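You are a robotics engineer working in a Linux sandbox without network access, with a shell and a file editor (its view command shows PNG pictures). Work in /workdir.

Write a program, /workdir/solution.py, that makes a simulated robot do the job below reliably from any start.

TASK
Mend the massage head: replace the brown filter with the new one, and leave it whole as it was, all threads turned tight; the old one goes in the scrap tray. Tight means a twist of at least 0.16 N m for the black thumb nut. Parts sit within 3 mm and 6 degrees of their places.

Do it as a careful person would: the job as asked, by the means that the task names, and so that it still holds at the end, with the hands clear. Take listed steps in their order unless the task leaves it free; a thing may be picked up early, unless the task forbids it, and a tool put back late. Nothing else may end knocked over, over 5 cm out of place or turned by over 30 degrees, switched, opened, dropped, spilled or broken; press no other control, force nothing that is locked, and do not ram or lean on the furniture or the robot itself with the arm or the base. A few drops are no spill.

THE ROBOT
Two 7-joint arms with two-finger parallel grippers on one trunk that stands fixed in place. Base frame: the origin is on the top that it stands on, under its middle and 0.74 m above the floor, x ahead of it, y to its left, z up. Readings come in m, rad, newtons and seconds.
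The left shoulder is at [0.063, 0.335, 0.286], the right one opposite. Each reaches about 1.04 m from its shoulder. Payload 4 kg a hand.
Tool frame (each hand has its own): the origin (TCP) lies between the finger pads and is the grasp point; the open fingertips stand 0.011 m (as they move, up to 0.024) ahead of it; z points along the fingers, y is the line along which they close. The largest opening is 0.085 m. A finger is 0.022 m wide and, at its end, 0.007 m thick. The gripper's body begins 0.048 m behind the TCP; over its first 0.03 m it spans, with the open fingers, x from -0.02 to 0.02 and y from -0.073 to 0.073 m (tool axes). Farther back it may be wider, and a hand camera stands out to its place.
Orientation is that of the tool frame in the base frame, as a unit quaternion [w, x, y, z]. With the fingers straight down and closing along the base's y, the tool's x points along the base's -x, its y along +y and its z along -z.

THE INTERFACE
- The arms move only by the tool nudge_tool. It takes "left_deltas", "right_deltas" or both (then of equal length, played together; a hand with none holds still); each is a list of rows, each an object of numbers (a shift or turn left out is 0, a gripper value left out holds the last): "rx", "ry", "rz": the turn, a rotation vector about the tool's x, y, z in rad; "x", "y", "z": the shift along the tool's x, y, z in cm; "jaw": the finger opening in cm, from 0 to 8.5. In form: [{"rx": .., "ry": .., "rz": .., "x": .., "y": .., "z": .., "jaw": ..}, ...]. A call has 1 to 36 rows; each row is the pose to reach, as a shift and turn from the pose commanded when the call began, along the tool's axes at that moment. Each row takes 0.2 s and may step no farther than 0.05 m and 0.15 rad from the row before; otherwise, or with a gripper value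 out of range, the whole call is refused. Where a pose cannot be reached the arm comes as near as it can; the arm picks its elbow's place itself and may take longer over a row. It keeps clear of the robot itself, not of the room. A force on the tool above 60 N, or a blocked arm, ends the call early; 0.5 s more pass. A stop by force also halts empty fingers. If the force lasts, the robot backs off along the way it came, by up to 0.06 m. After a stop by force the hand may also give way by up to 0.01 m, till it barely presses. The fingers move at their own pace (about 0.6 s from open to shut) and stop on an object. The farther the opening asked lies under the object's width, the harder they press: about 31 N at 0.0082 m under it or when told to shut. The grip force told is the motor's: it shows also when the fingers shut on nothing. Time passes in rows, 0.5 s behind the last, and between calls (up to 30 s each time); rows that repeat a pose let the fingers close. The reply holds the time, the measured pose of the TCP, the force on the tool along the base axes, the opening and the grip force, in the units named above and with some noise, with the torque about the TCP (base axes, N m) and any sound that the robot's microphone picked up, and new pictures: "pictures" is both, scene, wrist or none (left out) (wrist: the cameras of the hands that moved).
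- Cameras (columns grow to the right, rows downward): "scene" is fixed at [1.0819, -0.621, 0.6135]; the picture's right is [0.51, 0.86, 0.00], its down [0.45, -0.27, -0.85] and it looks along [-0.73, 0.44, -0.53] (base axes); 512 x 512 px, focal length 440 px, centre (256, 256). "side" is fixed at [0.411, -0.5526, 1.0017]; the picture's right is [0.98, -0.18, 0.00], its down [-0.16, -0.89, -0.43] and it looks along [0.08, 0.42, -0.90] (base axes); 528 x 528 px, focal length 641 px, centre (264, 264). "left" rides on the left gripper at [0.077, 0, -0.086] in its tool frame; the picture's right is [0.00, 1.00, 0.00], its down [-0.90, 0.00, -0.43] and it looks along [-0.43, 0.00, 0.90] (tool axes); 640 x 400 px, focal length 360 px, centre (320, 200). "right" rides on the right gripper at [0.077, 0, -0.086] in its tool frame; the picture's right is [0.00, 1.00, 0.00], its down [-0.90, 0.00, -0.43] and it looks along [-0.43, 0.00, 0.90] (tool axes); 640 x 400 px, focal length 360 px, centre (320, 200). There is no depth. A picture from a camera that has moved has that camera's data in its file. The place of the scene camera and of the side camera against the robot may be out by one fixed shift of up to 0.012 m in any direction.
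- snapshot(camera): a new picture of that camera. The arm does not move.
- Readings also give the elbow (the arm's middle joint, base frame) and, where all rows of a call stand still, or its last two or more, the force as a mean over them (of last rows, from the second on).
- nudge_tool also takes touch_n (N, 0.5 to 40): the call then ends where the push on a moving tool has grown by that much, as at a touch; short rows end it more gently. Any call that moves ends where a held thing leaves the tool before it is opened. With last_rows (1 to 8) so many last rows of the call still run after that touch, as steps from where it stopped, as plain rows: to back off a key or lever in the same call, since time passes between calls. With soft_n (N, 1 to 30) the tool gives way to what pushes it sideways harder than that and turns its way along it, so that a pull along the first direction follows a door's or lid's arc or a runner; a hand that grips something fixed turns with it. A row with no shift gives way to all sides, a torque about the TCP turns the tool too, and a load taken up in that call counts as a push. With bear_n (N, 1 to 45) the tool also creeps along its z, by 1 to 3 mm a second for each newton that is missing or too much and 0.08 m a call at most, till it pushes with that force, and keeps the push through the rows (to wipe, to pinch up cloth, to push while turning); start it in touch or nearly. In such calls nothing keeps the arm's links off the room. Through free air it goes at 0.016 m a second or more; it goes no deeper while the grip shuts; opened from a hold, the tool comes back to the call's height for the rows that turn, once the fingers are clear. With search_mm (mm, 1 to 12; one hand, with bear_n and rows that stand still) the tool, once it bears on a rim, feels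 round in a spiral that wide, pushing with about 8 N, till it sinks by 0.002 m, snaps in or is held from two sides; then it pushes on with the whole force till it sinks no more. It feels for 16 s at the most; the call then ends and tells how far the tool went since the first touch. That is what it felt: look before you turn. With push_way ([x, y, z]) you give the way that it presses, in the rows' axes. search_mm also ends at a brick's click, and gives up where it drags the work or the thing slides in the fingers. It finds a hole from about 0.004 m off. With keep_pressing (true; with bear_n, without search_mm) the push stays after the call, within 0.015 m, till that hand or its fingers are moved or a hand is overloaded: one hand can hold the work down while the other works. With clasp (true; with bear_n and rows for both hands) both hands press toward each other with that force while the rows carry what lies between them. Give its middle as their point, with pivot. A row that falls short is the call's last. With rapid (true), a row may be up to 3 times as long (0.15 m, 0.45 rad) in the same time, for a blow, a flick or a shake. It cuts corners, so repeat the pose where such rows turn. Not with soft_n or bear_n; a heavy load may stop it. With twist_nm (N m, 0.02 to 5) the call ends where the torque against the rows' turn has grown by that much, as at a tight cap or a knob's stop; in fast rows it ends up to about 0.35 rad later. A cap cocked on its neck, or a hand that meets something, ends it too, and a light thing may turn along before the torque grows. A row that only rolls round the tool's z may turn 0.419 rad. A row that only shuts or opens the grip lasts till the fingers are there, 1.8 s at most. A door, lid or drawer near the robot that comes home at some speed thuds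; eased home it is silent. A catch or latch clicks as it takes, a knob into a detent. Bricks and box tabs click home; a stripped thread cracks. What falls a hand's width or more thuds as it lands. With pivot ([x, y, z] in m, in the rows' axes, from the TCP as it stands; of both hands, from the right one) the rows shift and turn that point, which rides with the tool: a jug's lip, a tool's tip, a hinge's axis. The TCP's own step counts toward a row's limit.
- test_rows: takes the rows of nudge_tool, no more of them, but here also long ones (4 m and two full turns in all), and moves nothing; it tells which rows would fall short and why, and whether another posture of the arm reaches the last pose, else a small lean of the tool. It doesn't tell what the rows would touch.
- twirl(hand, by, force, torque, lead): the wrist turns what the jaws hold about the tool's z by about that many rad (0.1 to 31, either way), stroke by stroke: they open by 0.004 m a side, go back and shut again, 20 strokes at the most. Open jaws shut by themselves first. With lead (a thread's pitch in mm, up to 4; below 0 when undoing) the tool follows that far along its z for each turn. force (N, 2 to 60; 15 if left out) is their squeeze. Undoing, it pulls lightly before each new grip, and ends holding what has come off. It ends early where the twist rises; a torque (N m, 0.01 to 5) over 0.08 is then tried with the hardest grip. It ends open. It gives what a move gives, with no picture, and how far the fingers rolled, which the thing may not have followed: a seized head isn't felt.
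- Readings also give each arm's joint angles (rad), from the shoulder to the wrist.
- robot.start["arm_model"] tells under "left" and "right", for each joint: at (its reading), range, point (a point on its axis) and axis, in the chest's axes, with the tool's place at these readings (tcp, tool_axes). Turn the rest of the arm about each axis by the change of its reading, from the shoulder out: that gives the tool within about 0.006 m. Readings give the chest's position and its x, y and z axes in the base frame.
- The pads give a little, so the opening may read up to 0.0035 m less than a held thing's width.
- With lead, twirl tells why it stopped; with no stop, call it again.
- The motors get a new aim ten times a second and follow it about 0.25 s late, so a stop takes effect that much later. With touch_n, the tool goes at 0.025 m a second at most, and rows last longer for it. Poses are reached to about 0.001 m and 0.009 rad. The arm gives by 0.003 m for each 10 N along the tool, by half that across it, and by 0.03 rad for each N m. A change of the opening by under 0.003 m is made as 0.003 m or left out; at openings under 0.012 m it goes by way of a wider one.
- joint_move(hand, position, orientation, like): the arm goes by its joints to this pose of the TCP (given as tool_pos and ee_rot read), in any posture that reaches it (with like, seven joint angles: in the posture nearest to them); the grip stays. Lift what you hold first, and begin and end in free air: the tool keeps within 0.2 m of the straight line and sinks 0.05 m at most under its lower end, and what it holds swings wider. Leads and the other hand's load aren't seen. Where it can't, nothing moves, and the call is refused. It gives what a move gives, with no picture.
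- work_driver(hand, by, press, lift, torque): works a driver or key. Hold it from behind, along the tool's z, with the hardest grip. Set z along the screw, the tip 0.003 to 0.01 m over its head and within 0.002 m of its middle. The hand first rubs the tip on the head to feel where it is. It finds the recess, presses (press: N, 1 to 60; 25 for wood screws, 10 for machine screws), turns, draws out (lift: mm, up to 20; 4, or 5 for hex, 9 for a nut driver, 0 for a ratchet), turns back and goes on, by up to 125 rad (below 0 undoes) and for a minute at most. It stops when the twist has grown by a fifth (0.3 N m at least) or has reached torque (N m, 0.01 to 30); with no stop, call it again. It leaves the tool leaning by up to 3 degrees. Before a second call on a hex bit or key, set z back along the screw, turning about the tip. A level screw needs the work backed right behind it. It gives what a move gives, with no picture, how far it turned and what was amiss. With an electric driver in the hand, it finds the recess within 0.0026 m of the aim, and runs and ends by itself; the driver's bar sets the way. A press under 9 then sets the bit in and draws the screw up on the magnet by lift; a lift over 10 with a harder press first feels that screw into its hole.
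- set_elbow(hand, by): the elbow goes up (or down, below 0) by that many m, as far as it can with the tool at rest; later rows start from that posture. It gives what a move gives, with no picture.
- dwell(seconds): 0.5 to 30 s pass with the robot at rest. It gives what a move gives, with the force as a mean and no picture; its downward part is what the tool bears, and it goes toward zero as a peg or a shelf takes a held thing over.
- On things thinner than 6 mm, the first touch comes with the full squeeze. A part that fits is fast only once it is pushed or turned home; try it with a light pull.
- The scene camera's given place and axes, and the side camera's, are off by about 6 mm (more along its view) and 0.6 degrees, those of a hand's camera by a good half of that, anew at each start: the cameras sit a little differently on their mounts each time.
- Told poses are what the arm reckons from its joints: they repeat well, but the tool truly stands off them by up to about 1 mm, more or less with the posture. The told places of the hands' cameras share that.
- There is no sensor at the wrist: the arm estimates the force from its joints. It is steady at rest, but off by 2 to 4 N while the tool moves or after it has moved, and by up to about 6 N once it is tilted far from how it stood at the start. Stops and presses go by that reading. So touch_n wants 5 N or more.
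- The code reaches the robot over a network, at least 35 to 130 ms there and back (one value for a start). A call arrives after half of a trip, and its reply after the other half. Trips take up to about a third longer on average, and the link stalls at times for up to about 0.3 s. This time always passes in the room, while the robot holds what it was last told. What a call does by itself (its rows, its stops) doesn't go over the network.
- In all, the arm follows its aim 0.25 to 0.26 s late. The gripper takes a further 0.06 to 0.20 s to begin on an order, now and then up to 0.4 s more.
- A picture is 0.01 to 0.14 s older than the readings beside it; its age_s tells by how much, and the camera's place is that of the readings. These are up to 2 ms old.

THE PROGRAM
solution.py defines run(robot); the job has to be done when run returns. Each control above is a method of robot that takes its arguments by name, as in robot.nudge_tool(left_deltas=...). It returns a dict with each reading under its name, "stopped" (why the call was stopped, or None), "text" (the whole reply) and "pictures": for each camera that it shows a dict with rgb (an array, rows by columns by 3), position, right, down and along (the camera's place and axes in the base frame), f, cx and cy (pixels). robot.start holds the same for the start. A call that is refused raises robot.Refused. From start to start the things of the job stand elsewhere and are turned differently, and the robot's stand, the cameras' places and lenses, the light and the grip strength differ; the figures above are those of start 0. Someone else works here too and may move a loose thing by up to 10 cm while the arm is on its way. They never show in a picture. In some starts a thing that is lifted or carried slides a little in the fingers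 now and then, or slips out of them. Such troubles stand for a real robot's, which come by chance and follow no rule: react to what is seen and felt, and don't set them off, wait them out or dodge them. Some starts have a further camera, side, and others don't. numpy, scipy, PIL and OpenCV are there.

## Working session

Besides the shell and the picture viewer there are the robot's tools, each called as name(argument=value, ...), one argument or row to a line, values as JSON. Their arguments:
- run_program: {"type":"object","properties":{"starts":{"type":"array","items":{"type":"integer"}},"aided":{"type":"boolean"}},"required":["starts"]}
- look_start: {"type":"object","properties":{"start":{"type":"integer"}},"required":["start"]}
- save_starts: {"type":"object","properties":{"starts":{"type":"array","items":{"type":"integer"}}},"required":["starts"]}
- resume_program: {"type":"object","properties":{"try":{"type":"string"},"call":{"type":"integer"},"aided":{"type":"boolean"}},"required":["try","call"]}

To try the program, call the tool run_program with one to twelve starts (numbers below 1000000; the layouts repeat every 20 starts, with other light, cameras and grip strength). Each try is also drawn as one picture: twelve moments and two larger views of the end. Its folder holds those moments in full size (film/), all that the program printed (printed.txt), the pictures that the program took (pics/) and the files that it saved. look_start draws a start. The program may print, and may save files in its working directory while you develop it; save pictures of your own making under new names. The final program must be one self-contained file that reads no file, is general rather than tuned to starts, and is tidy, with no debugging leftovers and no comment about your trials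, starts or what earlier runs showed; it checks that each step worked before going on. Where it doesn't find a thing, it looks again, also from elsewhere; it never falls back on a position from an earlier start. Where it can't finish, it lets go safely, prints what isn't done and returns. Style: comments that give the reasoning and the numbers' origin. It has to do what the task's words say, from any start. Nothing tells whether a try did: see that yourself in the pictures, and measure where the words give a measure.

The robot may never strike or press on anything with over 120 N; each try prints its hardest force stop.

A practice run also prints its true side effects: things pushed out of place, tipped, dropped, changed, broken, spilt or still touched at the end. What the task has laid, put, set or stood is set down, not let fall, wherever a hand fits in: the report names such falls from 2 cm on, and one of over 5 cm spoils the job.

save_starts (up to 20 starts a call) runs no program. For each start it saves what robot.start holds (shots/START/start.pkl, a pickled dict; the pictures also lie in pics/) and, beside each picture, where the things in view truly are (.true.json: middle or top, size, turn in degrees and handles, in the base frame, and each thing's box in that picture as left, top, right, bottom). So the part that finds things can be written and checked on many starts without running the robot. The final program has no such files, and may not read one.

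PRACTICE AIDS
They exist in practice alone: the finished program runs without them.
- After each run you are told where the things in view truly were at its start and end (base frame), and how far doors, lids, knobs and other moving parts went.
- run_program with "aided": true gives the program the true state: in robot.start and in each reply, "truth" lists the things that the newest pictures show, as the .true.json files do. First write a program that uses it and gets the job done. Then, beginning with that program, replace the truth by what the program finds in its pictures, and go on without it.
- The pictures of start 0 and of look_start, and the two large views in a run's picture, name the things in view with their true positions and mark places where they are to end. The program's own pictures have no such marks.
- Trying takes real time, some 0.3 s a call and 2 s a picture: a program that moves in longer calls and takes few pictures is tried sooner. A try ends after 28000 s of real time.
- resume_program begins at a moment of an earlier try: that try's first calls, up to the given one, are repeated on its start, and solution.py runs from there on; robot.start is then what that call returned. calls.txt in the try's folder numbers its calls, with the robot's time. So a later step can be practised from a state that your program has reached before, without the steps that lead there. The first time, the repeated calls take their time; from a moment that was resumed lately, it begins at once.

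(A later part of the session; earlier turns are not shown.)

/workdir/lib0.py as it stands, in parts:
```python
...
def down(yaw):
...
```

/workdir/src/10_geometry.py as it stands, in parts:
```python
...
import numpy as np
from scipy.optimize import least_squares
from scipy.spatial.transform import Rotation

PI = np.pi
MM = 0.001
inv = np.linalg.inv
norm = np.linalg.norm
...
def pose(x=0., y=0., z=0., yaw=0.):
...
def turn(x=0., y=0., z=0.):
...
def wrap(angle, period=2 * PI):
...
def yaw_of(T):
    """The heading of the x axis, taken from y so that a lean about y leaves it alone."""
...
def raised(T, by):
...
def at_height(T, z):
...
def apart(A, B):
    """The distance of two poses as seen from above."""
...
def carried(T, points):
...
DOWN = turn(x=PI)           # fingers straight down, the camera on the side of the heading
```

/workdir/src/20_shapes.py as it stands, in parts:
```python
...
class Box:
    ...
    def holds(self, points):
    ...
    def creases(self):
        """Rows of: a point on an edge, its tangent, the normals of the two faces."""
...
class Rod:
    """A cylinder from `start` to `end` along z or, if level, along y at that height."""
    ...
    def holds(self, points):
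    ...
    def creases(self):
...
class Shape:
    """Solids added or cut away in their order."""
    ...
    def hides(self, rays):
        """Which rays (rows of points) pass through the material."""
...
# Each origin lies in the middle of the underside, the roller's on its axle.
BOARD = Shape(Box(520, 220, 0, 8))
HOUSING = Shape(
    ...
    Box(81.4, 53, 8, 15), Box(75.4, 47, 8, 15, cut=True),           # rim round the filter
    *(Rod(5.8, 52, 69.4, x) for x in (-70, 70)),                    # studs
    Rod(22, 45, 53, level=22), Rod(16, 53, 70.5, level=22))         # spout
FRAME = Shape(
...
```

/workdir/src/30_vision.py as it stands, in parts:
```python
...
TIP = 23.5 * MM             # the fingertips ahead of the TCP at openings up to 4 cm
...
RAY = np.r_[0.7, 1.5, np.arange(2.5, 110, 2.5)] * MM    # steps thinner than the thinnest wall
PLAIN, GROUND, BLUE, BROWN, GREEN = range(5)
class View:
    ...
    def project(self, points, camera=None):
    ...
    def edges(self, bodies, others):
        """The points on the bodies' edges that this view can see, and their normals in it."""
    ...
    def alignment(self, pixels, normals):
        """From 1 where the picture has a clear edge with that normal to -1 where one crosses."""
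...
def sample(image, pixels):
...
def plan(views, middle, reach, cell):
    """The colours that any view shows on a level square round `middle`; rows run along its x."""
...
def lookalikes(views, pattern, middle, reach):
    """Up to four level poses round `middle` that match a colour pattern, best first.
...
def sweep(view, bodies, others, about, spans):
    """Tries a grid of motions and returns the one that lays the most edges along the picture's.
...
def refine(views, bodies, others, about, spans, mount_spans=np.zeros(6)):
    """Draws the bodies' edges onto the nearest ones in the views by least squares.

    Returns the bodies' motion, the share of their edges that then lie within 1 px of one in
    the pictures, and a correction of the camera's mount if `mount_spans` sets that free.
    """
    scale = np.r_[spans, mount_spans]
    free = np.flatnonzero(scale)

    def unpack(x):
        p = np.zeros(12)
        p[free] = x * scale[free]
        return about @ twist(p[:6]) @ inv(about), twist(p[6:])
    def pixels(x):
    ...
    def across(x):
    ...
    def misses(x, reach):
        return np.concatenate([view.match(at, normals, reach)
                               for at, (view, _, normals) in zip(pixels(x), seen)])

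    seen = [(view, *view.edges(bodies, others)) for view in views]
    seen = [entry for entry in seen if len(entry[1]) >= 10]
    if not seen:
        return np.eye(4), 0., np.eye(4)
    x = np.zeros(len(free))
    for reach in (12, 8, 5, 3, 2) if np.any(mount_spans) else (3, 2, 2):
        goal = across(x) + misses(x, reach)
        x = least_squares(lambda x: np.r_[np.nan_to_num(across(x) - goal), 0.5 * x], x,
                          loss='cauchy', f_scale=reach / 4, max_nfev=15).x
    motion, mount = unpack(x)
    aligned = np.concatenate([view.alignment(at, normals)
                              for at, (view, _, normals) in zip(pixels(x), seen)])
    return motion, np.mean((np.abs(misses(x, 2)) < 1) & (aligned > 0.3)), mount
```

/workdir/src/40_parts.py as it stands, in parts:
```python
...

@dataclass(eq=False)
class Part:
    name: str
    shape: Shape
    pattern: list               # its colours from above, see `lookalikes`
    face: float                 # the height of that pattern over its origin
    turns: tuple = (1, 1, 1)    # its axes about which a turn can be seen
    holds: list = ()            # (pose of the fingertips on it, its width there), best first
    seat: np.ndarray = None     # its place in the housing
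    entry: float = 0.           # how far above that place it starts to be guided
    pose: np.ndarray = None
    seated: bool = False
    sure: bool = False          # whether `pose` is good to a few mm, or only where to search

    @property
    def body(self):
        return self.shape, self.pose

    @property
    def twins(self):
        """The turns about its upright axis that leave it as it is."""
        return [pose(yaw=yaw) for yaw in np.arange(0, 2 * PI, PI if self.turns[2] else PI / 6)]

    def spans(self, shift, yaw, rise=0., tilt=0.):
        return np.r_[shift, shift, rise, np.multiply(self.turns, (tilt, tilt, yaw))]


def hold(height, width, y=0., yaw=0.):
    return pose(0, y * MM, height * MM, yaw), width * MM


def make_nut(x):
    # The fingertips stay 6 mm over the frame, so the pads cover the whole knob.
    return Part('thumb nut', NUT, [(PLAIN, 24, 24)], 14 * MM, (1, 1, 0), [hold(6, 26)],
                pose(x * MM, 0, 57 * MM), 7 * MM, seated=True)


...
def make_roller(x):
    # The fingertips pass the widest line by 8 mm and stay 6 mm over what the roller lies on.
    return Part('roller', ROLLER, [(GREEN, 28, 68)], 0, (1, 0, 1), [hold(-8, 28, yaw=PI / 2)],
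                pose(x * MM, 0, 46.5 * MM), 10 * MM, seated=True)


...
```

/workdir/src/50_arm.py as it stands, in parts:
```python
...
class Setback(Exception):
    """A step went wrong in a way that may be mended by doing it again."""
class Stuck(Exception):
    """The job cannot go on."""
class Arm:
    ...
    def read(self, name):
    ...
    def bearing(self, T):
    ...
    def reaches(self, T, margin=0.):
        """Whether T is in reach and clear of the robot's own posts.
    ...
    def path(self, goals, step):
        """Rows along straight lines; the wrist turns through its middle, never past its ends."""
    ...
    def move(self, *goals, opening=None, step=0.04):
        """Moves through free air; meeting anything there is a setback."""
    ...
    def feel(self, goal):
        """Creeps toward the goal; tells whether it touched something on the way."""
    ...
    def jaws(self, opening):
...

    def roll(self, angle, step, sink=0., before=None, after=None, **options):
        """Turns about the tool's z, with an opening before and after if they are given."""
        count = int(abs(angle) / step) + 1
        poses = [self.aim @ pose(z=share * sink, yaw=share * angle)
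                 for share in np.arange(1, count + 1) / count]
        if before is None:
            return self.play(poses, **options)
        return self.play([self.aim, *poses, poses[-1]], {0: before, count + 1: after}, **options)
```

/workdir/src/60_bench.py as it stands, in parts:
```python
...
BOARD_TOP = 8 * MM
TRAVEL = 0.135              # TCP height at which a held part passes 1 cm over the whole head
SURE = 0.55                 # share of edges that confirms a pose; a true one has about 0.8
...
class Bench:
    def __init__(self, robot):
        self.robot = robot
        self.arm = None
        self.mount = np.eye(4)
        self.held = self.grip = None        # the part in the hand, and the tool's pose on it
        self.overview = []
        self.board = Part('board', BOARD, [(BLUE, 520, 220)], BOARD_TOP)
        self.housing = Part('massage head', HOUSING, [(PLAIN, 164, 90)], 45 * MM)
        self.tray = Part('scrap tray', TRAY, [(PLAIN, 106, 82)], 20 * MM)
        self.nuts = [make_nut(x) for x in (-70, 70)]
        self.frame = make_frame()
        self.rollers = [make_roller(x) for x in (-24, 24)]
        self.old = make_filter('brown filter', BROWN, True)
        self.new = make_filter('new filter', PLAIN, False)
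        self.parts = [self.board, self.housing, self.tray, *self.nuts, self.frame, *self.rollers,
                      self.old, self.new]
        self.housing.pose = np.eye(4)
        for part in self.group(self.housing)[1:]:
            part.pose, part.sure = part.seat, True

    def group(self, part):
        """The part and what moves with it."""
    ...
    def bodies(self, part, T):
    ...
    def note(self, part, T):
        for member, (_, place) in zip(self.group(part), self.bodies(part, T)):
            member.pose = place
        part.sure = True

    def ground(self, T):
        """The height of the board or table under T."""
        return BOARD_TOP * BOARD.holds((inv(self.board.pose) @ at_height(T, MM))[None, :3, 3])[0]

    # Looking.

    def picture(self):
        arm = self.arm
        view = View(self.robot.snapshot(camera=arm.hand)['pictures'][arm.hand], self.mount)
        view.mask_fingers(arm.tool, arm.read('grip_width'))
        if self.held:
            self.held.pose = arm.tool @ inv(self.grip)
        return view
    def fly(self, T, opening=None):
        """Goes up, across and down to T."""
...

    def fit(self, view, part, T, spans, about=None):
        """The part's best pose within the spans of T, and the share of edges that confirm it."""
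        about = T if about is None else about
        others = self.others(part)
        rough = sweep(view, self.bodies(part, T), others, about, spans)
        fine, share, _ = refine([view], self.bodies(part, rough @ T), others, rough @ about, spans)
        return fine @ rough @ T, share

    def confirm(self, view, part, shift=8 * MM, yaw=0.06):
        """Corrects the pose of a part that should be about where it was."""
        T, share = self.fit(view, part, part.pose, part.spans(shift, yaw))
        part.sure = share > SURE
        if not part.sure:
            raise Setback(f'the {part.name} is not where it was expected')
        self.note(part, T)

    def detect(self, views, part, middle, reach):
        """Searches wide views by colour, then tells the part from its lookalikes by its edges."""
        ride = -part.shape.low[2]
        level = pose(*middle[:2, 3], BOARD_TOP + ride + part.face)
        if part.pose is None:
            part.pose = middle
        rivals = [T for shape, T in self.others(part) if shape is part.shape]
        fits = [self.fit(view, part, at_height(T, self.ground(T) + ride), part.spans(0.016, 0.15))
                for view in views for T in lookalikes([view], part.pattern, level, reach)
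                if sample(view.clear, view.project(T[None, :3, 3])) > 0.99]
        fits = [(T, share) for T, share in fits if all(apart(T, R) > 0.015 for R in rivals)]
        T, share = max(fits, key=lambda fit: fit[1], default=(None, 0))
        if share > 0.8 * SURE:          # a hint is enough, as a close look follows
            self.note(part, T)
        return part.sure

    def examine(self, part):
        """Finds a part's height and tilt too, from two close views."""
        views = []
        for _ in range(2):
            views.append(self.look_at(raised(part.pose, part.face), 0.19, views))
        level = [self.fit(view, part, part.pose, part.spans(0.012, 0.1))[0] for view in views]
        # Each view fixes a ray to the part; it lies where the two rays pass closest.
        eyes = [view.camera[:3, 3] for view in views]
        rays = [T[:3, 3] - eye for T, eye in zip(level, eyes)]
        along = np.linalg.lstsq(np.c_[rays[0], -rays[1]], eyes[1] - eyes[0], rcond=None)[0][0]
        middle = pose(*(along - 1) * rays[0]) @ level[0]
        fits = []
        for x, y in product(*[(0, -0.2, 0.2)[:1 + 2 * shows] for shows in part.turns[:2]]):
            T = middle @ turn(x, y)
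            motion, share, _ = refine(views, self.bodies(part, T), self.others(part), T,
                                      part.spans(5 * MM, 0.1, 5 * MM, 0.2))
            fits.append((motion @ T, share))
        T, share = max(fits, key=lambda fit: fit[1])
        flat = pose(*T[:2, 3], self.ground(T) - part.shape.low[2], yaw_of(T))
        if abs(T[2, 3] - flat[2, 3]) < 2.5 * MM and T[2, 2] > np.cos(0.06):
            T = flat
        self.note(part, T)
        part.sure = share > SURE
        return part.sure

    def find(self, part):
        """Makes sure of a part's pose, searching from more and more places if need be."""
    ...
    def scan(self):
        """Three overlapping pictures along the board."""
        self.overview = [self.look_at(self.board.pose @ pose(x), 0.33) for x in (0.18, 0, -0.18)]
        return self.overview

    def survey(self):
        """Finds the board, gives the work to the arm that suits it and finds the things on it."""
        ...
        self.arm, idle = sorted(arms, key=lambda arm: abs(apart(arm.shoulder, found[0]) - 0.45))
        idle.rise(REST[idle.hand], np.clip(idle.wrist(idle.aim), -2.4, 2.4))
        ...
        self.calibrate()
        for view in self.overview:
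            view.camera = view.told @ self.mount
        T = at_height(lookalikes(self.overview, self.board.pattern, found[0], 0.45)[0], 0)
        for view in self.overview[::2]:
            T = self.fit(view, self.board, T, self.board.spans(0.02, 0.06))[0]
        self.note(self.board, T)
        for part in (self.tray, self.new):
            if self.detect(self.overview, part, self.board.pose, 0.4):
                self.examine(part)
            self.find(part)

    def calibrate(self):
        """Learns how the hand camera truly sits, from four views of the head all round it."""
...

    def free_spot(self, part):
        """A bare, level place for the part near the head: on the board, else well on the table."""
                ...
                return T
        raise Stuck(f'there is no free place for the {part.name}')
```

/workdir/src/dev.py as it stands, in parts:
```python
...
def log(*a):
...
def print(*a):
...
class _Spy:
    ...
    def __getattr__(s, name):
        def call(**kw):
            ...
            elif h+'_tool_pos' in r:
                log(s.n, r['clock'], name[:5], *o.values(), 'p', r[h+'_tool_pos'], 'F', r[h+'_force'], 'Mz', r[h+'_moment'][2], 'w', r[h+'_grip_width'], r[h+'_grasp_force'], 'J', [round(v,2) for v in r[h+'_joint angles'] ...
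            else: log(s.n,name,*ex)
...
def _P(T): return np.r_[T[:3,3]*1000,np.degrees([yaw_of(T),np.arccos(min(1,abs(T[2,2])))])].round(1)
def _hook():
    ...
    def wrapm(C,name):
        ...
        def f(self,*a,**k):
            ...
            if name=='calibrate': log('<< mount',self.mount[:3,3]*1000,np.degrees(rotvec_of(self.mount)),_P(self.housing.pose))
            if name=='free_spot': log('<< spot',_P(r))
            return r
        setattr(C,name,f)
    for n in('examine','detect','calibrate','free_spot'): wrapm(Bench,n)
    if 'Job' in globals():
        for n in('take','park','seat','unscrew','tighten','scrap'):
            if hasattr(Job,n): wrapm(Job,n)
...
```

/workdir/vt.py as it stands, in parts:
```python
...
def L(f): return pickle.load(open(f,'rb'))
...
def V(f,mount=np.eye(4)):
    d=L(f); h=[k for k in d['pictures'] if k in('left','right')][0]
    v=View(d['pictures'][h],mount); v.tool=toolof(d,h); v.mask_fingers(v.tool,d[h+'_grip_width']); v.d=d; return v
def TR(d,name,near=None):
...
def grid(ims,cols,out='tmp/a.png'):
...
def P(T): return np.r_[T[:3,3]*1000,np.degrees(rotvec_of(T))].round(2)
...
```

View /workdir/tmp/a.png

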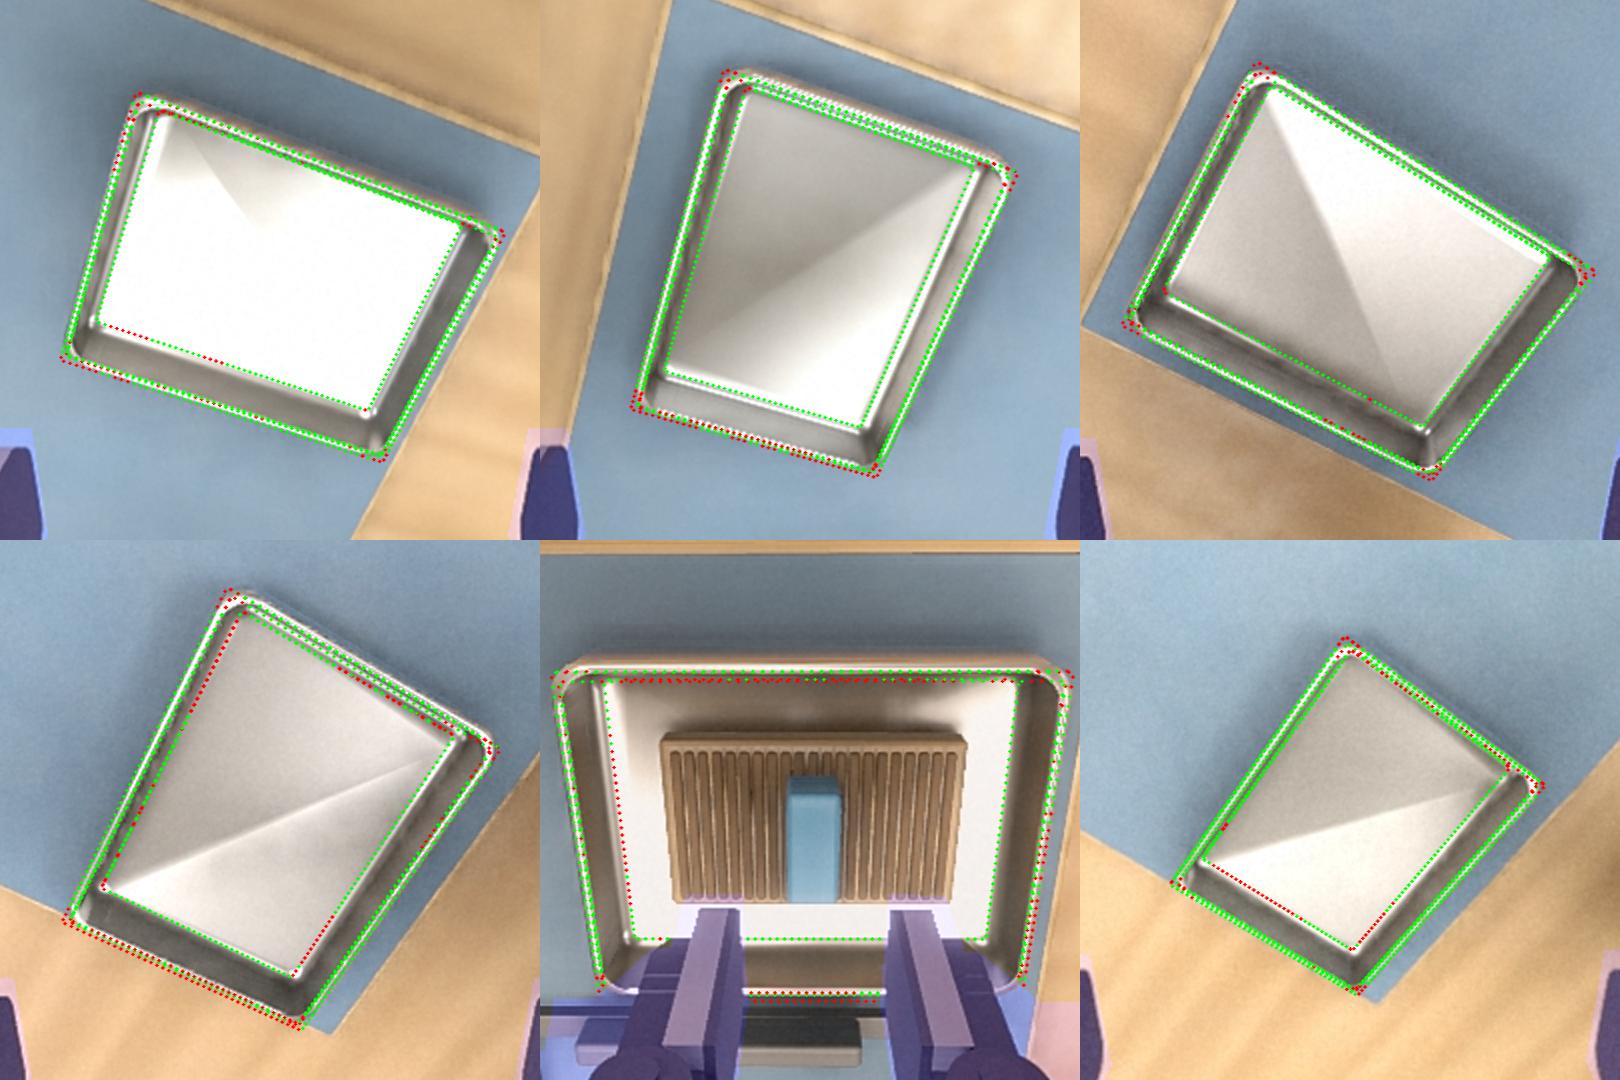

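```bash
cd /workdir && cat > ed.py <<'E'
def sub(f,old,new,n=1):
    f='/workdir/src/'+f; s=open(f).read(); assert s.count(old)>=1,('missing',old[:60]); assert n==0 or s.count(old)==n,('count',s.count(old),old[:60]); open(f,'w').write(s.replace(old,new))
def span(f,a,b,new):
    f='/workdir/src/'+f; s=open(f).read(); i=s.index(a); j=s.index(b,i+1) if b else len(s); open(f,'w').write(s[:i]+new+s[j:])
E
./py - <<'E'
from ed import *
span('20_shapes.py','TRAY = ',None,'''# Of the mirroring tray only the rim and the floor show dependable edges.
TRAY = Shape(Box(107, 83, 22, 23.5), Box(104.5, 79.5, 22, 23.5, cut=True), Box(96.5, 71, 3, 4))

''')
sub('20_shapes.py','BOARD = Shape(Box(520, 220, 0, 8))','BOARD = Shape(Box(519, 219, 7.5, 8))                                # its blue top')
sub('20_shapes.py','''(-70, 70)),                    # studs
    Rod(22, 45, 53, level=22), Rod(16, 53, 70.5, level=22))         # spout''','''(-70, 70)))                    # studs''')
span('30_vision.py','    x = np.zeros(len(free))',None,'''    x = np.zeros(len(free))
    for reach in (5, 3, 2, 2):
        goal = across(x) + misses(x, reach)
        found = np.isfinite(goal)
        J = np.transpose([(across(x + 1e-3 * e) - across(x))[found] for e in np.eye(len(x))]) / 1e-3
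        for _ in range(4):
            error = (goal - across(x))[found]
            # Neighbouring points err together, so all of them count as 50 that are good to
            # 0.3 px, against the spans as standard deviations. Far misses count ever less.
            weighted = J.T * 50 / len(goal) / 0.3 ** 2 / (1 + (4 * error / reach) ** 2)
            x += np.linalg.solve(weighted @ J + np.eye(len(x)), weighted @ error - x)
    # The parts' edges are rounded by about 0.5 mm, which is more than a pixel from close by.
    slack = max(1, 0.5 * MM * views[0].f / norm(views[0].camera[:3, 3] - about[:3, 3]))
    aligned = np.concatenate([view.alignment(at, normals)
                              for at, (view, _, normals) in zip(pixels(x), seen)])
    motion, mount = unpack(x)
    return motion, np.mean((np.abs(misses(x, 2)) < slack) & (aligned > 0.3)), mount

''')
sub('30_vision.py',"that then lie within 1 px of one in\n    the pictures,","that then lie on one in\n    the pictures,")
sub('10_geometry.py','from scipy.optimize import least_squares\n','')
sub('40_parts.py','''    pose: np.ndarray = None
''','''    ride: float = 0.            # the height of its origin over what it lies on
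    pose: np.ndarray = None
    spot: np.ndarray = None     # the place kept free for laying it aside
''')
sub('40_parts.py','46.5 * MM), 10 * MM, seated','46.5 * MM), 10 * MM, 14 * MM, seated')
sub('40_parts.py','''

def hold(''','''
    def grips(self):
        """Yields (drawback, tool pose on the part, width), also with the hand leaning."""
        for (place, width), twin, lean in product(self.holds, self.twins, LEANS):
            tips = raised(place @ twin, 11 * MM * abs(np.sin(lean)))    # their corner dips
            yield (10 * abs(lean) + 4 * (width != self.holds[0][1]),
                   tips @ DOWN @ turn(y=lean) @ pose(z=-TIP), width)


def hold(''')
sub('40_parts.py','@dataclass(eq','LEANS = np.radians([0, 10, -10, 20, -20, 30, -30, 45, -45])\n\n\n@dataclass(eq')
span('60_bench.py','    def ground','    # Looking','''    def resting(self, part, T):
        """T made level and brought down onto the board or the table."""
        over_board = (np.abs((inv(self.board.pose) @ T)[:2, 3]) < BOARD.high[:2]).all()
        return pose(*T[:2, 3], BOARD_TOP * over_board + part.ride, yaw_of(T))

    def possible(self, part, T):
        """Whether the part can be at T: not where its like is, nor inside another thing."""
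        points = carried(T, part.shape.creases[:, 0])
        return all(shape.holds(carried(inv(place), points)).mean() < 0.2
                   and (shape is not part.shape or apart(T, place) > 0.015)
                   for shape, place in self.others(part) if shape is not BOARD)

''')
span('60_bench.py','    def fit(','    def confirm','''    def fit(self, view, part, T, spans, fine_spans=0, about=None):
        """The part's best pose within the spans of T, and the share of edges that confirm it."""
        about = T if about is None else about
        others = self.others(part)
        rough = sweep(view, self.bodies(part, T), others, about, spans)
        fine, share, _ = refine([view], self.bodies(part, rough @ T), others, rough @ about,
                                np.add(spans, fine_spans))
        return fine @ rough @ T, share

''')
span('60_bench.py','        ride = -part.shape.low[2]','    def examine','''        level = pose(*middle[:2, 3], BOARD_TOP + part.ride + part.face)
        best = 0.8 * SURE               # a hint is enough, as a close look follows
        for view in views:
            for T in lookalikes([view], part.pattern, level, reach):
                if best < 0.75 and sample(view.clear, view.project(T[None, :3, 3])) > 0.99:
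                    T, share = self.fit(view, part, self.resting(part, T), part.spans(0.016, 0.15),
                                        part.spans(0, 0, 5 * MM))
                    T = self.resting(part, T)
                    if share > best and self.possible(part, T):
                        self.note(part, T)
                        best = share
        return part.sure

''')
sub('60_bench.py',"flat = pose(*T[:2, 3], self.ground(T) - part.shape.low[2], yaw_of(T))","flat = self.resting(part, T)")
sub('60_bench.py','''        self.housing.pose = np.eye(4)
        for part in self.group(self.housing)[1:]:
            part.pose, part.sure = part.seat, True
''','''        for part in self.parts:
            part.pose, part.sure = part.seat if part.seated else np.eye(4), part.seated
''')
sub('60_bench.py',"pose(x), 0.33) for x in (0.18, 0, -0.18)]","pose(x), 0.35) for x in (0, 0.18, -0.18)]")
span('60_bench.py','        for view in self.overview[::2]:','    def calibrate','''        for view in self.overview:
            T = self.fit(view, self.board, T, self.board.spans(0.02, 0.06))[0]
        self.note(self.board, T)
        for part in (self.tray, self.new):
            if not self.detect(self.overview, part, self.board.pose, 0.4):
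                self.find(part)

''')
span('60_bench.py','    def free_spot',None,'')
E
cat > src/70_job.py <<'E'
# ---------------------------------------------------------------------------------------------
# The job.

GAP = 12 * MM               # by which the jaws open wider than a part; more would meet the walls
PITCH = 1 * MM              # of the M6 studs
THREAD = 6 * MM             # how far a nut travels on its stud
STROKE = 5 * PI / 3         # ten of the nut's twelve flats, and inside the last joint's range
PRESS = 8                   # N on a nut; without it the loose housing turns along
TIGHT = 0.24                # N m: half as much again as the task asks for


def hover(tool):
    """The pose at travel height from which the tool goes along its fingers to `tool`."""
    return tool @ pose(z=max(TRAVEL - tool[2, 3], 0.03) / tool[2, 2])


def tilt_of(tool):
    return np.arccos(min(1, -tool[2, 2]))


class Job(Bench):

    # Choosing grips and places.

    def trouble(self, part, tool, width, margin=0.):
        """What speaks against having the hand at `tool`: its lean, a clash, or being out of reach."""
        if tilt_of(tool) > 0.9 or not all(self.arm.reaches(T, margin) for T in (tool, hover(tool))):
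            return np.inf
        # The hand's outline from a fingertip up, in mm: half its width, how far out, how far on.
        outline = [(11, 0, 23), (11, 7, 23), (7, 11, 10), (14, 19, -15), (12, 30, -20),
                   (20, 48, -48)]
        points = carried(tool, MM * np.array(
            [(a * x, b * (y + (width + GAP) / 2 / MM), z)
             for x, y, z in outline for a in (-1, 0, 1) for b in (-1, 1)]))
        rays = points[:, None] - RAY[:, None] * tool[:3, 2]
        clash = any(shape.hides(carried(inv(T), rays)).any() for shape, T in self.others(part))
        return 10 * tilt_of(tool) + 30 * clash

    def best_turn(self, part, goal, grip, width, start):
        """Of the poses that equal `goal`, the best to bring the part to from the tool pose `start`."""
        wrist = self.arm.wrist
        return min(((self.trouble(part, goal @ twin @ grip, width) + 2 * bool(i and part.turns[2])
                     + 0.3 * abs(wrist(goal @ twin @ grip) - wrist(start)), twin)
                    for i, twin in enumerate(part.twins)), key=lambda option: option[0])

    def best_grip(self, part, goal):
        wrist, best = self.arm.wrist, (np.inf,)
        for cost, grip, width in part.grips():
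            tool = part.pose @ grip
            cost += self.trouble(part, tool, width) + 0.3 * abs(wrist(tool))
            if cost < best[0]:
                cost += min(50, self.best_turn(part, goal, grip, width, tool)[0])
            if cost < best[0]:
                best = cost, grip, width
        if best[0] == np.inf:
            raise Stuck(f'the {part.name} lies where the hand cannot grip it')
        return best[1:]

    def reserve(self, part):
        """Keeps a bare place near the head free for the part: on the board, else on the table."""
        cell, board = 4 * MM, self.board.pose
        points, colours = plan(self.overview, raised(board, BOARD_TOP), 0.45, cell)

        def outside(T, half):
            local = carried(inv(pose(*T[:3, 3], yaw_of(T))), points)
            return (np.abs(local[..., :2]) - half[:2]).max(-1)

        def filled(mask, half):
            return cv2.blur(np.float32(mask), tuple(2 * np.ceil(half[::-1] / cell).astype(int) + 1))

        edge = outside(board, BOARD.high)
        bare = colours[..., GROUND] > 0.5
        free = outside(self.housing.pose, np.array([0.011, 0.071])) > 0.012     # its spout
        for other in self.parts:
            if other not in (part, self.board):
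                # A finger must fit in beside whatever is still to be picked up.
                gap = 0.02 if other.holds else 0.012
                if not other.seated:
                    free &= outside(other.pose, other.shape.high) > gap
                if other.spot is not None:
                    free &= outside(other.spot, other.shape.high) > gap
        options = []
        for quarter in (0, 1):
            half = np.roll(part.shape.high[:2], quarter)
            # A long part may jut out over the board's edge a little; from the table's edge,
            # which shows as the end of the wood's colour, every part keeps 5 cm away.
            on_board = filled(edge < 0, 0.6 * half + 0.01) > 0.999
            on_table = (filled(edge > 0, half + 0.018) > 0.999) & (
                filled(bare | (edge < 0.01), half + 0.05) > 0.97)
            usable = (on_board | on_table) & (filled(free, half) > 0.999) & (filled(bare, half) > 0.9)
            costs = norm(points - self.housing.pose[:3, 3], axis=2) + 0.08 * on_table + 0.08 * quarter
            yaw = yaw_of(part.pose) + wrap(yaw_of(board) + quarter * PI / 2 - yaw_of(part.pose), PI)
            options += [(cost, *point, yaw) for cost, point in zip(costs[usable], points[usable])]
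        upright = [(grip, width) for cost, grip, width in part.grips() if cost == 0]
        for _, *place in sorted(options):
            T = self.resting(part, pose(*place))
            if np.mean([self.trouble(part, T @ grip, width, 0.01) < 1
                        for grip, width in upright]) >= 0.5:
                part.spot = T
                return
        raise Stuck(f'there is no free place for the {part.name}')

    # Picking up and setting down.

    def approach(self, tool):
        """Goes over `tool` and, away from the head, quickly down to 3 cm short of it."""
        near_head = apart(tool, self.housing.pose) < 0.12 + 0.08 * (self.held is self.frame)
        self.fly(hover(tool))
        if not near_head:
            self.arm.move(tool @ pose(z=-0.03))

    def settle(self, goal, enough):
        """Feels its way to the goal. A stop above `enough` may be noise, so it must repeat."""
        for _ in range(4):
            before = self.arm.tool[2, 3]
            self.arm.feel(goal)
            if self.arm.tool[2, 3] < enough or before - self.arm.tool[2, 3] < 1.5 * MM:
                break
        return self.arm.tool[2, 3] < enough

    def close_on(self, part, tool, width):
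        self.approach(tool)
        if self.settle(tool, tool[2, 3] + 2.5 * MM):
            self.arm.jaws(0)
            if abs(self.arm.read('grip_width') - width) < 3.5 * MM:
                return
        (self.housing if part.seated else part).sure = False
        self.let_go(width)
        raise Setback(f'the fingers missed the {part.name}')

    def let_go(self, width):
        self.arm.jaws(max(width, self.arm.read('grip_width') - GAP) + GAP)
        if self.held:
            self.note(self.held, self.arm.tool @ inv(self.grip))
        self.held = None
        self.arm.move(self.arm.aim @ pose(z=-0.01), hover(self.arm.aim), step=0.02)

    def lift(self, part, grip, width):
        """Raises the gripped part, slowly for the 2 cm in which it may still be guided."""
        arm = self.arm
        # The pads have centred the part between them; along them it stays where it was.
        x, _, z = (inv(part.pose @ grip) @ arm.tool @ pose(z=TIP))[:3, 3]
        self.held, self.grip, self.width = part, grip @ pose(x, 0, z - TIP), width
        part.seated = False
        arm.move(raised(arm.aim, 0.02), step=5 * MM)
        arm.move(at_height(arm.aim, hover(arm.aim)[2, 3] - 0.02), hover(arm.aim))

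    def take(self, part, goal):
        """Picks the part up so that it can be brought to the goal."""
        if self.held is part:
            return
        anchor = self.housing if part.seated else part
        self.find(anchor)
        grip, width = self.best_grip(part, goal)
        self.fly(hover(part.pose @ grip), width + GAP)
        self.confirm(self.picture(), anchor)
        self.close_on(part, part.pose @ grip, width)
        self.lift(part, grip, width)

    def carry(self, goal):
        """Brings the held part over the goal and sees there how it sits in the fingers.

        Returns that view, the part's turn against the goal, and whether it has slid.
        """
        part, arm = self.held, self.arm
        cost, twin = self.best_turn(part, goal, self.grip, self.width, arm.aim)
        if cost == np.inf:
            raise Stuck(f'the hand cannot bring the {part.name} to its place')
        self.fly(hover(goal @ twin @ self.grip))
        if arm.read('grip_width') < self.width - 4 * MM:
            raise Setback(f'the {part.name} slipped out')
        view, pads = self.picture(), arm.tool @ pose(z=TIP - 6 * MM)
        play = (0, 0.5 * MM, 0, 0, 0, 0.005 * part.turns[2])    # what the pads themselves allow
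        T, share = self.fit(view, part, part.pose, (MM, 0, 0, 0, 0, 0), play, pads)
        slid = norm((T - part.pose)[:3, 3]) > 1.5 * MM
        other, better = self.fit(view, part, part.pose, (0.012, 0, 0.012, 0, 0.3, 0), play, pads)
        if better > max(SURE, share + 0.1):
            T, share, slid = other, better, True
        if share > SURE:
            part.pose, self.grip = T, inv(T) @ arm.tool
        return view, twin, slid or share <= SURE

    def lower(self, goal, entry=0.):
        """Sets the held part down at the goal; tells whether it got all the way."""
        arm, trim, tool = self.arm, np.eye(4), goal @ self.grip
        self.approach(tool)
        # Friction in the joints leaves the tool up to 1 mm off, about all the play that the parts
        # have. So stop twice on the way down and correct for what is read there.
        for height in (entry + 9 * MM, entry + 3 * MM) if entry else ():
            arm.feel(trim @ raised(tool, height))
            now = arm.tool @ inv(self.grip)
            trim = (pose(*goal[:2, 3], 0, yaw_of(goal)) @ inv(pose(*now[:2, 3], 0, yaw_of(now)))
                    @ trim)
        enough = tool[2, 3] + (2.5 if entry else 5) * MM
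        if self.settle(trim @ raised(tool, -8 * MM), enough) or not entry:
            return arm.tool[2, 3] < enough
        arm.play([arm.aim] * 3, bear_n=PRESS, search_mm=4)
        return arm.tool[2, 3] < enough

    def park(self, part):
        """Lays the part aside."""
        if part.spot is None:
            self.scan()
            self.reserve(part)
        self.take(part, part.spot)
        _, twin, slid = self.carry(part.spot)
        if not self.lower(part.spot @ twin) and not slid:
            part.spot = None
            raise Setback(f'something lies where the {part.name} was to go')
        self.let_go(self.width)
        self.note(part, self.resting(part, part.pose))
        self.confirm(self.picture(), part)

    def scrap(self, part):
        """Lays the part in the middle of the tray."""
        floor = pose(z=4 * MM)
        self.find(self.tray)
        self.take(part, self.tray.pose @ floor)
        view, twin, slid = self.carry(self.tray.pose @ floor)
        self.confirm(view, self.tray)
        if not self.lower(self.tray.pose @ floor @ twin) and not slid:
            raise Setback(f'the {part.name} does not reach the floor of the tray')
        self.let_go(self.width)
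        self.note(part, at_height(part.pose, (self.tray.pose @ floor)[2, 3]))
        self.check_place(part, self.tray, floor, 0.02)

    def seat(self, part):
        """Puts the part in its place in the housing; a nut sinks to where its thread begins."""
        seat = raised(part.seat, THREAD * (part in self.nuts))
        for last in (False, False, True):
            self.find(self.housing)
            self.take(part, self.housing.pose @ seat)
            if tilt_of(self.grip) < 0.1 and self.width == part.holds[0][1]:
                view, twin, slid = self.carry(self.housing.pose @ seat)
                if last or not slid:
                    break
            self.park(part)             # to grip it afresh, upright and in its middle
        else:
            raise Setback(f'the {part.name} cannot be gripped upright')
        self.confirm(view, self.housing)
        if not self.lower(self.housing.pose @ seat @ twin, part.entry):
            raise Setback(f'the {part.name} does not go in')
        self.let_go(self.width)
        self.note(part, self.housing.pose @ seat @ twin)
        self.check_place(part, self.housing, seat, 3 * MM)
        part.seated = True

    def check_place(self, part, base, place, tolerance):
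        """Sees that the part lies at its place on the base."""
        view = self.picture()
        self.confirm(view, base)
        self.confirm(view, part, 4 * MM)
        if apart(part.pose, base.pose @ place) > tolerance:
            raise Setback(f'the {part.name} lies askew')

    # The nuts.

    def on_nut(self, nut, wrist):
        """The tool's pose on a seated nut with the last joint at that angle."""
        return (pose(*nut.pose[:3, 3], self.arm.bearing(nut.pose) + wrist) @ nut.holds[0][0]
                @ DOWN @ pose(z=-TIP))

    def grip_nut(self, nut, wrist):
        self.find(self.housing)
        self.fly(hover(self.on_nut(nut, wrist)), KNOB + GAP)
        self.confirm(self.picture(), self.housing)
        self.close_on(nut, self.on_nut(nut, wrist), KNOB)

    def regrip_nut(self, nut, wrist, opening):
        """Opens, turns back to that angle of the wrist and shuts again."""
        arm, goal = self.arm, self.on_nut(nut, wrist)
        poses = [arm.aim, *arm.rolled(goal, 0.25), goal]
        stopped = arm.play(poses, {0: KNOB + GAP, len(poses) - 1: opening})
        if stopped or abs(arm.read('grip_width') - KNOB) > 3.5 * MM:
            raise Setback(stopped or 'the fingers lost the thumb nut')

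    def lift_of(self, nut):
        return nut.pose[2, 3] - (self.housing.pose @ nut.seat)[2, 3]

    def spin(self, nut, sense):
        """One quick stroke on a loose nut, up (1) or down (-1) along its thread."""
        # A light grip lets the pads slide, so that the stroke doesn't drag the housing about.
        self.regrip_nut(nut, -sense * STROKE / 2, KNOB - 4.5 * MM)
        nut.pose = raised(nut.pose, sense * PITCH * STROKE / (2 * PI))
        stopped = self.arm.play(self.arm.rolled(self.on_nut(nut, sense * STROKE / 2), 0.25))
        if stopped:
            raise Setback(stopped)

    def wrench(self, angle, step, **options):
        """Turns the gripped nut slowly, clockwise above 0, and presses the housing down by it."""
        return self.arm.play(self.arm.rolled(self.arm.aim @ pose(yaw=angle), step),
                             bear_n=PRESS, **options)

    def twist_let_go(self):
        """Opens the jaws and returns the twist that they held, in N m.

        The arm's torque reading is off after any move but steady at rest, so its change counts.
        """
        held = self.arm.read('moment')[2]
        self.arm.jaws(KNOB + GAP)
        return abs(held - self.arm.read('moment')[2])

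    def unscrew(self, nut):
        """Turns the nut off its stud and lays it aside."""
        arm = self.arm
        if nut.seated:
            self.grip_nut(nut, -STROKE / 2)
            self.wrench(-0.6, 0.08)     # its clamping ends within 0.3 rad
            if self.twist_let_go() > 0.12:
                raise Setback('the thumb nut has not come loose')
            self.spin(nut, 1)
            while self.lift_of(nut) < THREAD - PITCH / 2:
                self.spin(nut, 1)
            nut.pose = raised(self.housing.pose @ nut.seat, THREAD)
            self.regrip_nut(nut, -STROKE / 2, 0)
            arm.play(arm.rolled(self.on_nut(nut, 0), 0.25))
            # A thread that still holds answers 5 mm of pull with about 8 N, a free nut with 3 N.
            before, tool = arm.read('force')[2], arm.aim
            arm.move(raised(tool, 5 * MM), step=2 * MM)
            if before - arm.read('force')[2] > 5.5 or arm.tool[2, 3] < tool[2, 3] + 3 * MM:
                arm.move(tool, step=2 * MM)
                raise Setback('the thumb nut is still on its thread')
            nut.pose = raised(nut.pose, 5 * MM)
            self.lift(nut, inv(nut.pose) @ arm.aim, KNOB)
        self.park(nut)

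    def tighten(self, nut):
        """Runs the nut down its thread and turns it until it holds the twist wanted."""
        self.grip_nut(nut, STROKE / 2)
        while self.lift_of(nut) > 1.7 * PITCH:      # no quick stroke may reach the frame
            self.spin(nut, -1)
        nut.pose, wrist = self.housing.pose @ nut.seat, -PI
        for _ in range(16):
            wrist = wrist if wrist > -1 else 1.7
            self.regrip_nut(nut, wrist, 0)
            if self.wrench(wrist + 1.7, 0.1, twist_nm=TIGHT):
                self.wrench(0.1, 0.04)  # a stop lets the arm relax: take up the twist again
            wrist = self.arm.wrist(self.arm.tool)
            if self.twist_let_go() >= TIGHT:
                self.let_go(KNOB)
                # Seen aslant, a nut that stood 3 mm too high would seem 2 mm off its stud.
                return self.check_place(nut, self.housing, nut.seat, 2 * MM)
        raise Setback('the thumb nut does not get tight')

    # The whole of it.

    def recover(self):
        """Gets the hand clear after a setback, and notes a part that it has lost."""
        arm = self.arm
        if self.held and arm.read('grip_width') < self.width - 4 * MM:
            self.held.pose, self.held.sure, self.held = arm.tool @ inv(self.grip), False, None
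        if not self.held and arm.read('grasp_force') > 5:
            arm.jaws(arm.read('grip_width') + GAP)
        if arm.aim[2, 3] < TRAVEL - 5 * MM:
            arm.play(arm.path([at_height(arm.aim, TRAVEL)], 0.01))

    def attempt(self, step, part):
        for _ in range(6):
            try:
                return step(part)
            except Setback as setback:
                reason = str(setback)
                print(f'Trying again: {reason}.')
                self.recover()
        raise Stuck(reason)

    def steps(self):
        return [*((self.unscrew, nut, 'unscrew a') for nut in self.nuts),
                (self.park, self.frame, 'take off the'),
                *((self.park, roller, 'take out a') for roller in self.rollers),
                (self.scrap, self.old, 'scrap the'),
                (self.seat, self.new, 'put in the'),
                *((self.seat, roller, 'put back a') for roller in self.rollers),
                (self.seat, self.frame, 'put back the'),
                *((step, nut, words) for nut in self.nuts
                  for step, words in ((self.seat, 'put on a'), (self.tighten, 'tighten a')))]


def run(robot):
    job = Job(robot)
    steps = job.steps()
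    try:
        job.survey()
        for part in (job.frame, *job.rollers, *job.nuts):   # the largest has the first choice
            job.reserve(part)
        while steps:
            job.attempt(*steps[0][:2])
            steps.pop(0)
        print('Done: the new filter is in, both nuts are tight and the old filter is in the tray.')
    except (Stuck, Setback, robot.Refused) as reason:
        print(f'Stopped: {reason}. Not done:',
              ', '.join(f'{words} {part.name}' for _, part, words in steps))
E
./py - <<'E'
from ed import *
span('50_arm.py','    def roll(',None,'''    def rolled(self, goal, step):
        """Rows to a goal that differs by a turn about the fingers and at most a few mm."""
        angle = self.wrist(self.aim) - self.wrist(goal)
        count = int(abs(angle) / step) + 1
        rise = goal[2, 3] - self.aim[2, 3]
        # The first row takes up any sideways offset, as only a pure roll may turn this fast.
        return [raised(goal, -left * rise) @ pose(yaw=-left * angle)
                for left in np.linspace(1, 0, count + 1)]


''')
sub('40_parts.py','[hold(6, 26)]','[hold(6, KNOB / MM)]')
sub('40_parts.py','LEANS = ','KNOB = 26 * MM              # a thumb nut across its flats\nLEANS = ')
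sub('60_bench.py',"self.held = self.grip = None        # the part in the hand, and the tool's pose on it","# The part in the hand, the tool's pose on it, and its width between the pads.\n        self.held = self.grip = self.width = None")
sub('dev.py',"'calibrate','free_spot')","'calibrate')")
sub('dev.py',"if name=='free_spot': log('<< spot',_P(r))","if name=='reserve': log('<< spot',_P(a[0].spot))\n            if name in('twist_let_go','lower'): log('<<',name,r)\n            if name=='carry': log('<< slid',r[2])")
sub('dev.py',"'tighten','scrap')","'tighten','scrap','reserve','twist_let_go','lower','carry')")
E
cat >> vt.py <<'E'
class Fake:
    Refused=KeyError
    def __init__(s,d): s.start=L(d+'/c000.pkl')
def jobat(f,sure=None):
    """a Job with the world as it was at picture f"""
    d=f.rsplit('/',1)[0]; J=Job(Fake(d)); r=L(f); w=r['world']; h=[k for k in r['pictures']][0]
    J.arm=Arm(J.robot,h); J.arm.reply=r; J.arm.aim=J.arm.tool; J.mount=w['mount']; J.grip=w['grip']
    J.held=J.parts[w['held']] if w['held'] else None
    for p,(n,T,se,su) in zip(J.parts,w['parts']): p.pose,p.seated,p.sure=(np.eye(4) if T is None else T),se,su
    J.overview=[V(g,J.mount) for g in sorted(glob.glob(d+'/c*.pkl'))[1:4]]
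    return J
def planpic(J):
    pts,c=plan(J.overview,pose(*J.board.pose[:2,3],.008),.4,.002)
    im=(c[...,BLUE,None]*[90,120,160]+c[...,BROWN,None]*[220,160,100]+c[...,PLAIN,None]*[200,200,200]).astype(np.uint8).copy()
    px=lambda p:np.int32((p[...,1::-1]-pts[0,0,1::-1])/.002)
    for p in J.parts:
        for T,col in((p.pose,(0,0,0)),(p.spot,(255,0,0))):
            if T is not None: cv2.polylines(im,[px(carried(T,p.shape.high*[[1,1,0],[1,-1,0],[-1,-1,0],[-1,1,0]]))],True,col)
    for q in J.arm.posts: cv2.circle(im,tuple(map(int,px(q))),25,(0,255,0))
    return im
E
cat > tmp/t.py <<'E'
from vt import *
ims=[]
for s in(2,4):
    J=jobat(f'runs/015_start{s}/c020.pkl'); J.tray.sure=J.new.sure=False; T=J.board.pose
    for v in J.overview: T,sh=J.fit(v,J.board,T,J.board.spans(.02,.06)); print(P(T),sh)
    J.note(J.board,T)
    t=time.time()
    for p in(J.tray,J.new): print(J.detect(J.overview,p,J.board.pose,.4),P(p.pose),time.time()-t)
    for p in(J.frame,*J.rollers,*J.nuts,J.new): J.reserve(p); print(p.name,P(p.spot),time.time()-t)
    for p in(J.frame,J.rollers[0],J.nuts[0],J.new): g,w=J.best_grip(p,p.spot); print(p.name,np.degrees(tilt_of(g)),w,J.trouble(p,p.pose@g,w),time.time()-t)
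    ims.append(planpic(J))
grid(ims,2)
E
./py tmp/t.py
```

```text
[ 418.44 -204.74    0.      0.      0.    177.9 ] 0.6235294117647059
[ 419.73 -204.11    0.      0.      0.    178.04] 0.5714285714285714
[ 413.03 -203.49    0.      0.      0.    177.88] 0.7180925666199158
True [ 330.67 -253.18    8.      0.      0.    101.98] 2.1752560138702393
True [ 143.11 -168.37    0.      0.      0.     12.08] 3.7623207569122314
frame [ 591.43 -250.14    8.      0.      0.     -2.12] 3.7945690155029297
roller [ 339.61 -132.72   22.      0.      0.     -2.12] 3.832099437713623
roller [ 287.2  -142.79   22.      0.      0.     -2.12] 3.871515989303589
thumb nut [ 431.4  -140.13    8.      0.      0.     -2.12] 3.963397264480591
thumb nut [ 483.21 -146.05    8.      0.      0.     -2.12] 4.019410848617554
new filter [ 215.84 -124.13    8.      0.      0.     -2.12] 4.082147598266602
frame 0.0 0.008 1.4901161193847656e-07 4.098995208740234
roller 0.0 0.028 1.4901161193847656e-07 4.119931221008301
thumb nut 0.0 0.026000000000000002 1.4901161193847656e-07 4.203643083572388
new filter 20.00000000000001 0.028 3.4906585039886613 4.2141828536987305
[ 242.28 -104.      0.      0.      0.     90.42] 0.7594594594594595
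[ 243.32 -104.75    0.      0.      0.     89.93] 0.6455525606469003
[242.71 -98.03   0.     0.     0.    89.23] 0.6148908857509627
True [196.11  87.87   8.     0.     0.    89.98] 1.768103837966919
True [ 170.89 -338.14    8.      0.      0.     90.46] 3.638139247894287
frame [313.07  77.04   8.     0.     0.    89.23] 3.673401355743408
roller [175.58 -33.12  22.     0.     0.    89.23] 3.7237701416015625
roller [ 205.21 -209.54   22.      0.      0.     89.23] 3.8060455322265625
thumb nut [ 186.12 -141.27    8.      0.      0.     89.23] 3.8987929821014404
thumb nut [170.83 -89.06   8.     0.     0.    89.23] 3.9565062522888184
new filter [ 296.82 -238.77    8.      0.      0.     89.23] 4.00210165977478
frame 0.0 0.008 1.4901161193847656e-07 4.038938045501709
roller 0.0 0.028 1.4901161193847656e-07 4.0565385818481445
thumb nut 0.0 0.026000000000000002 1.4901161193847656e-07 4.177025079727173
new filter 9.999999999999975 0.012 1.7453292519943253 4.182423830032349
```

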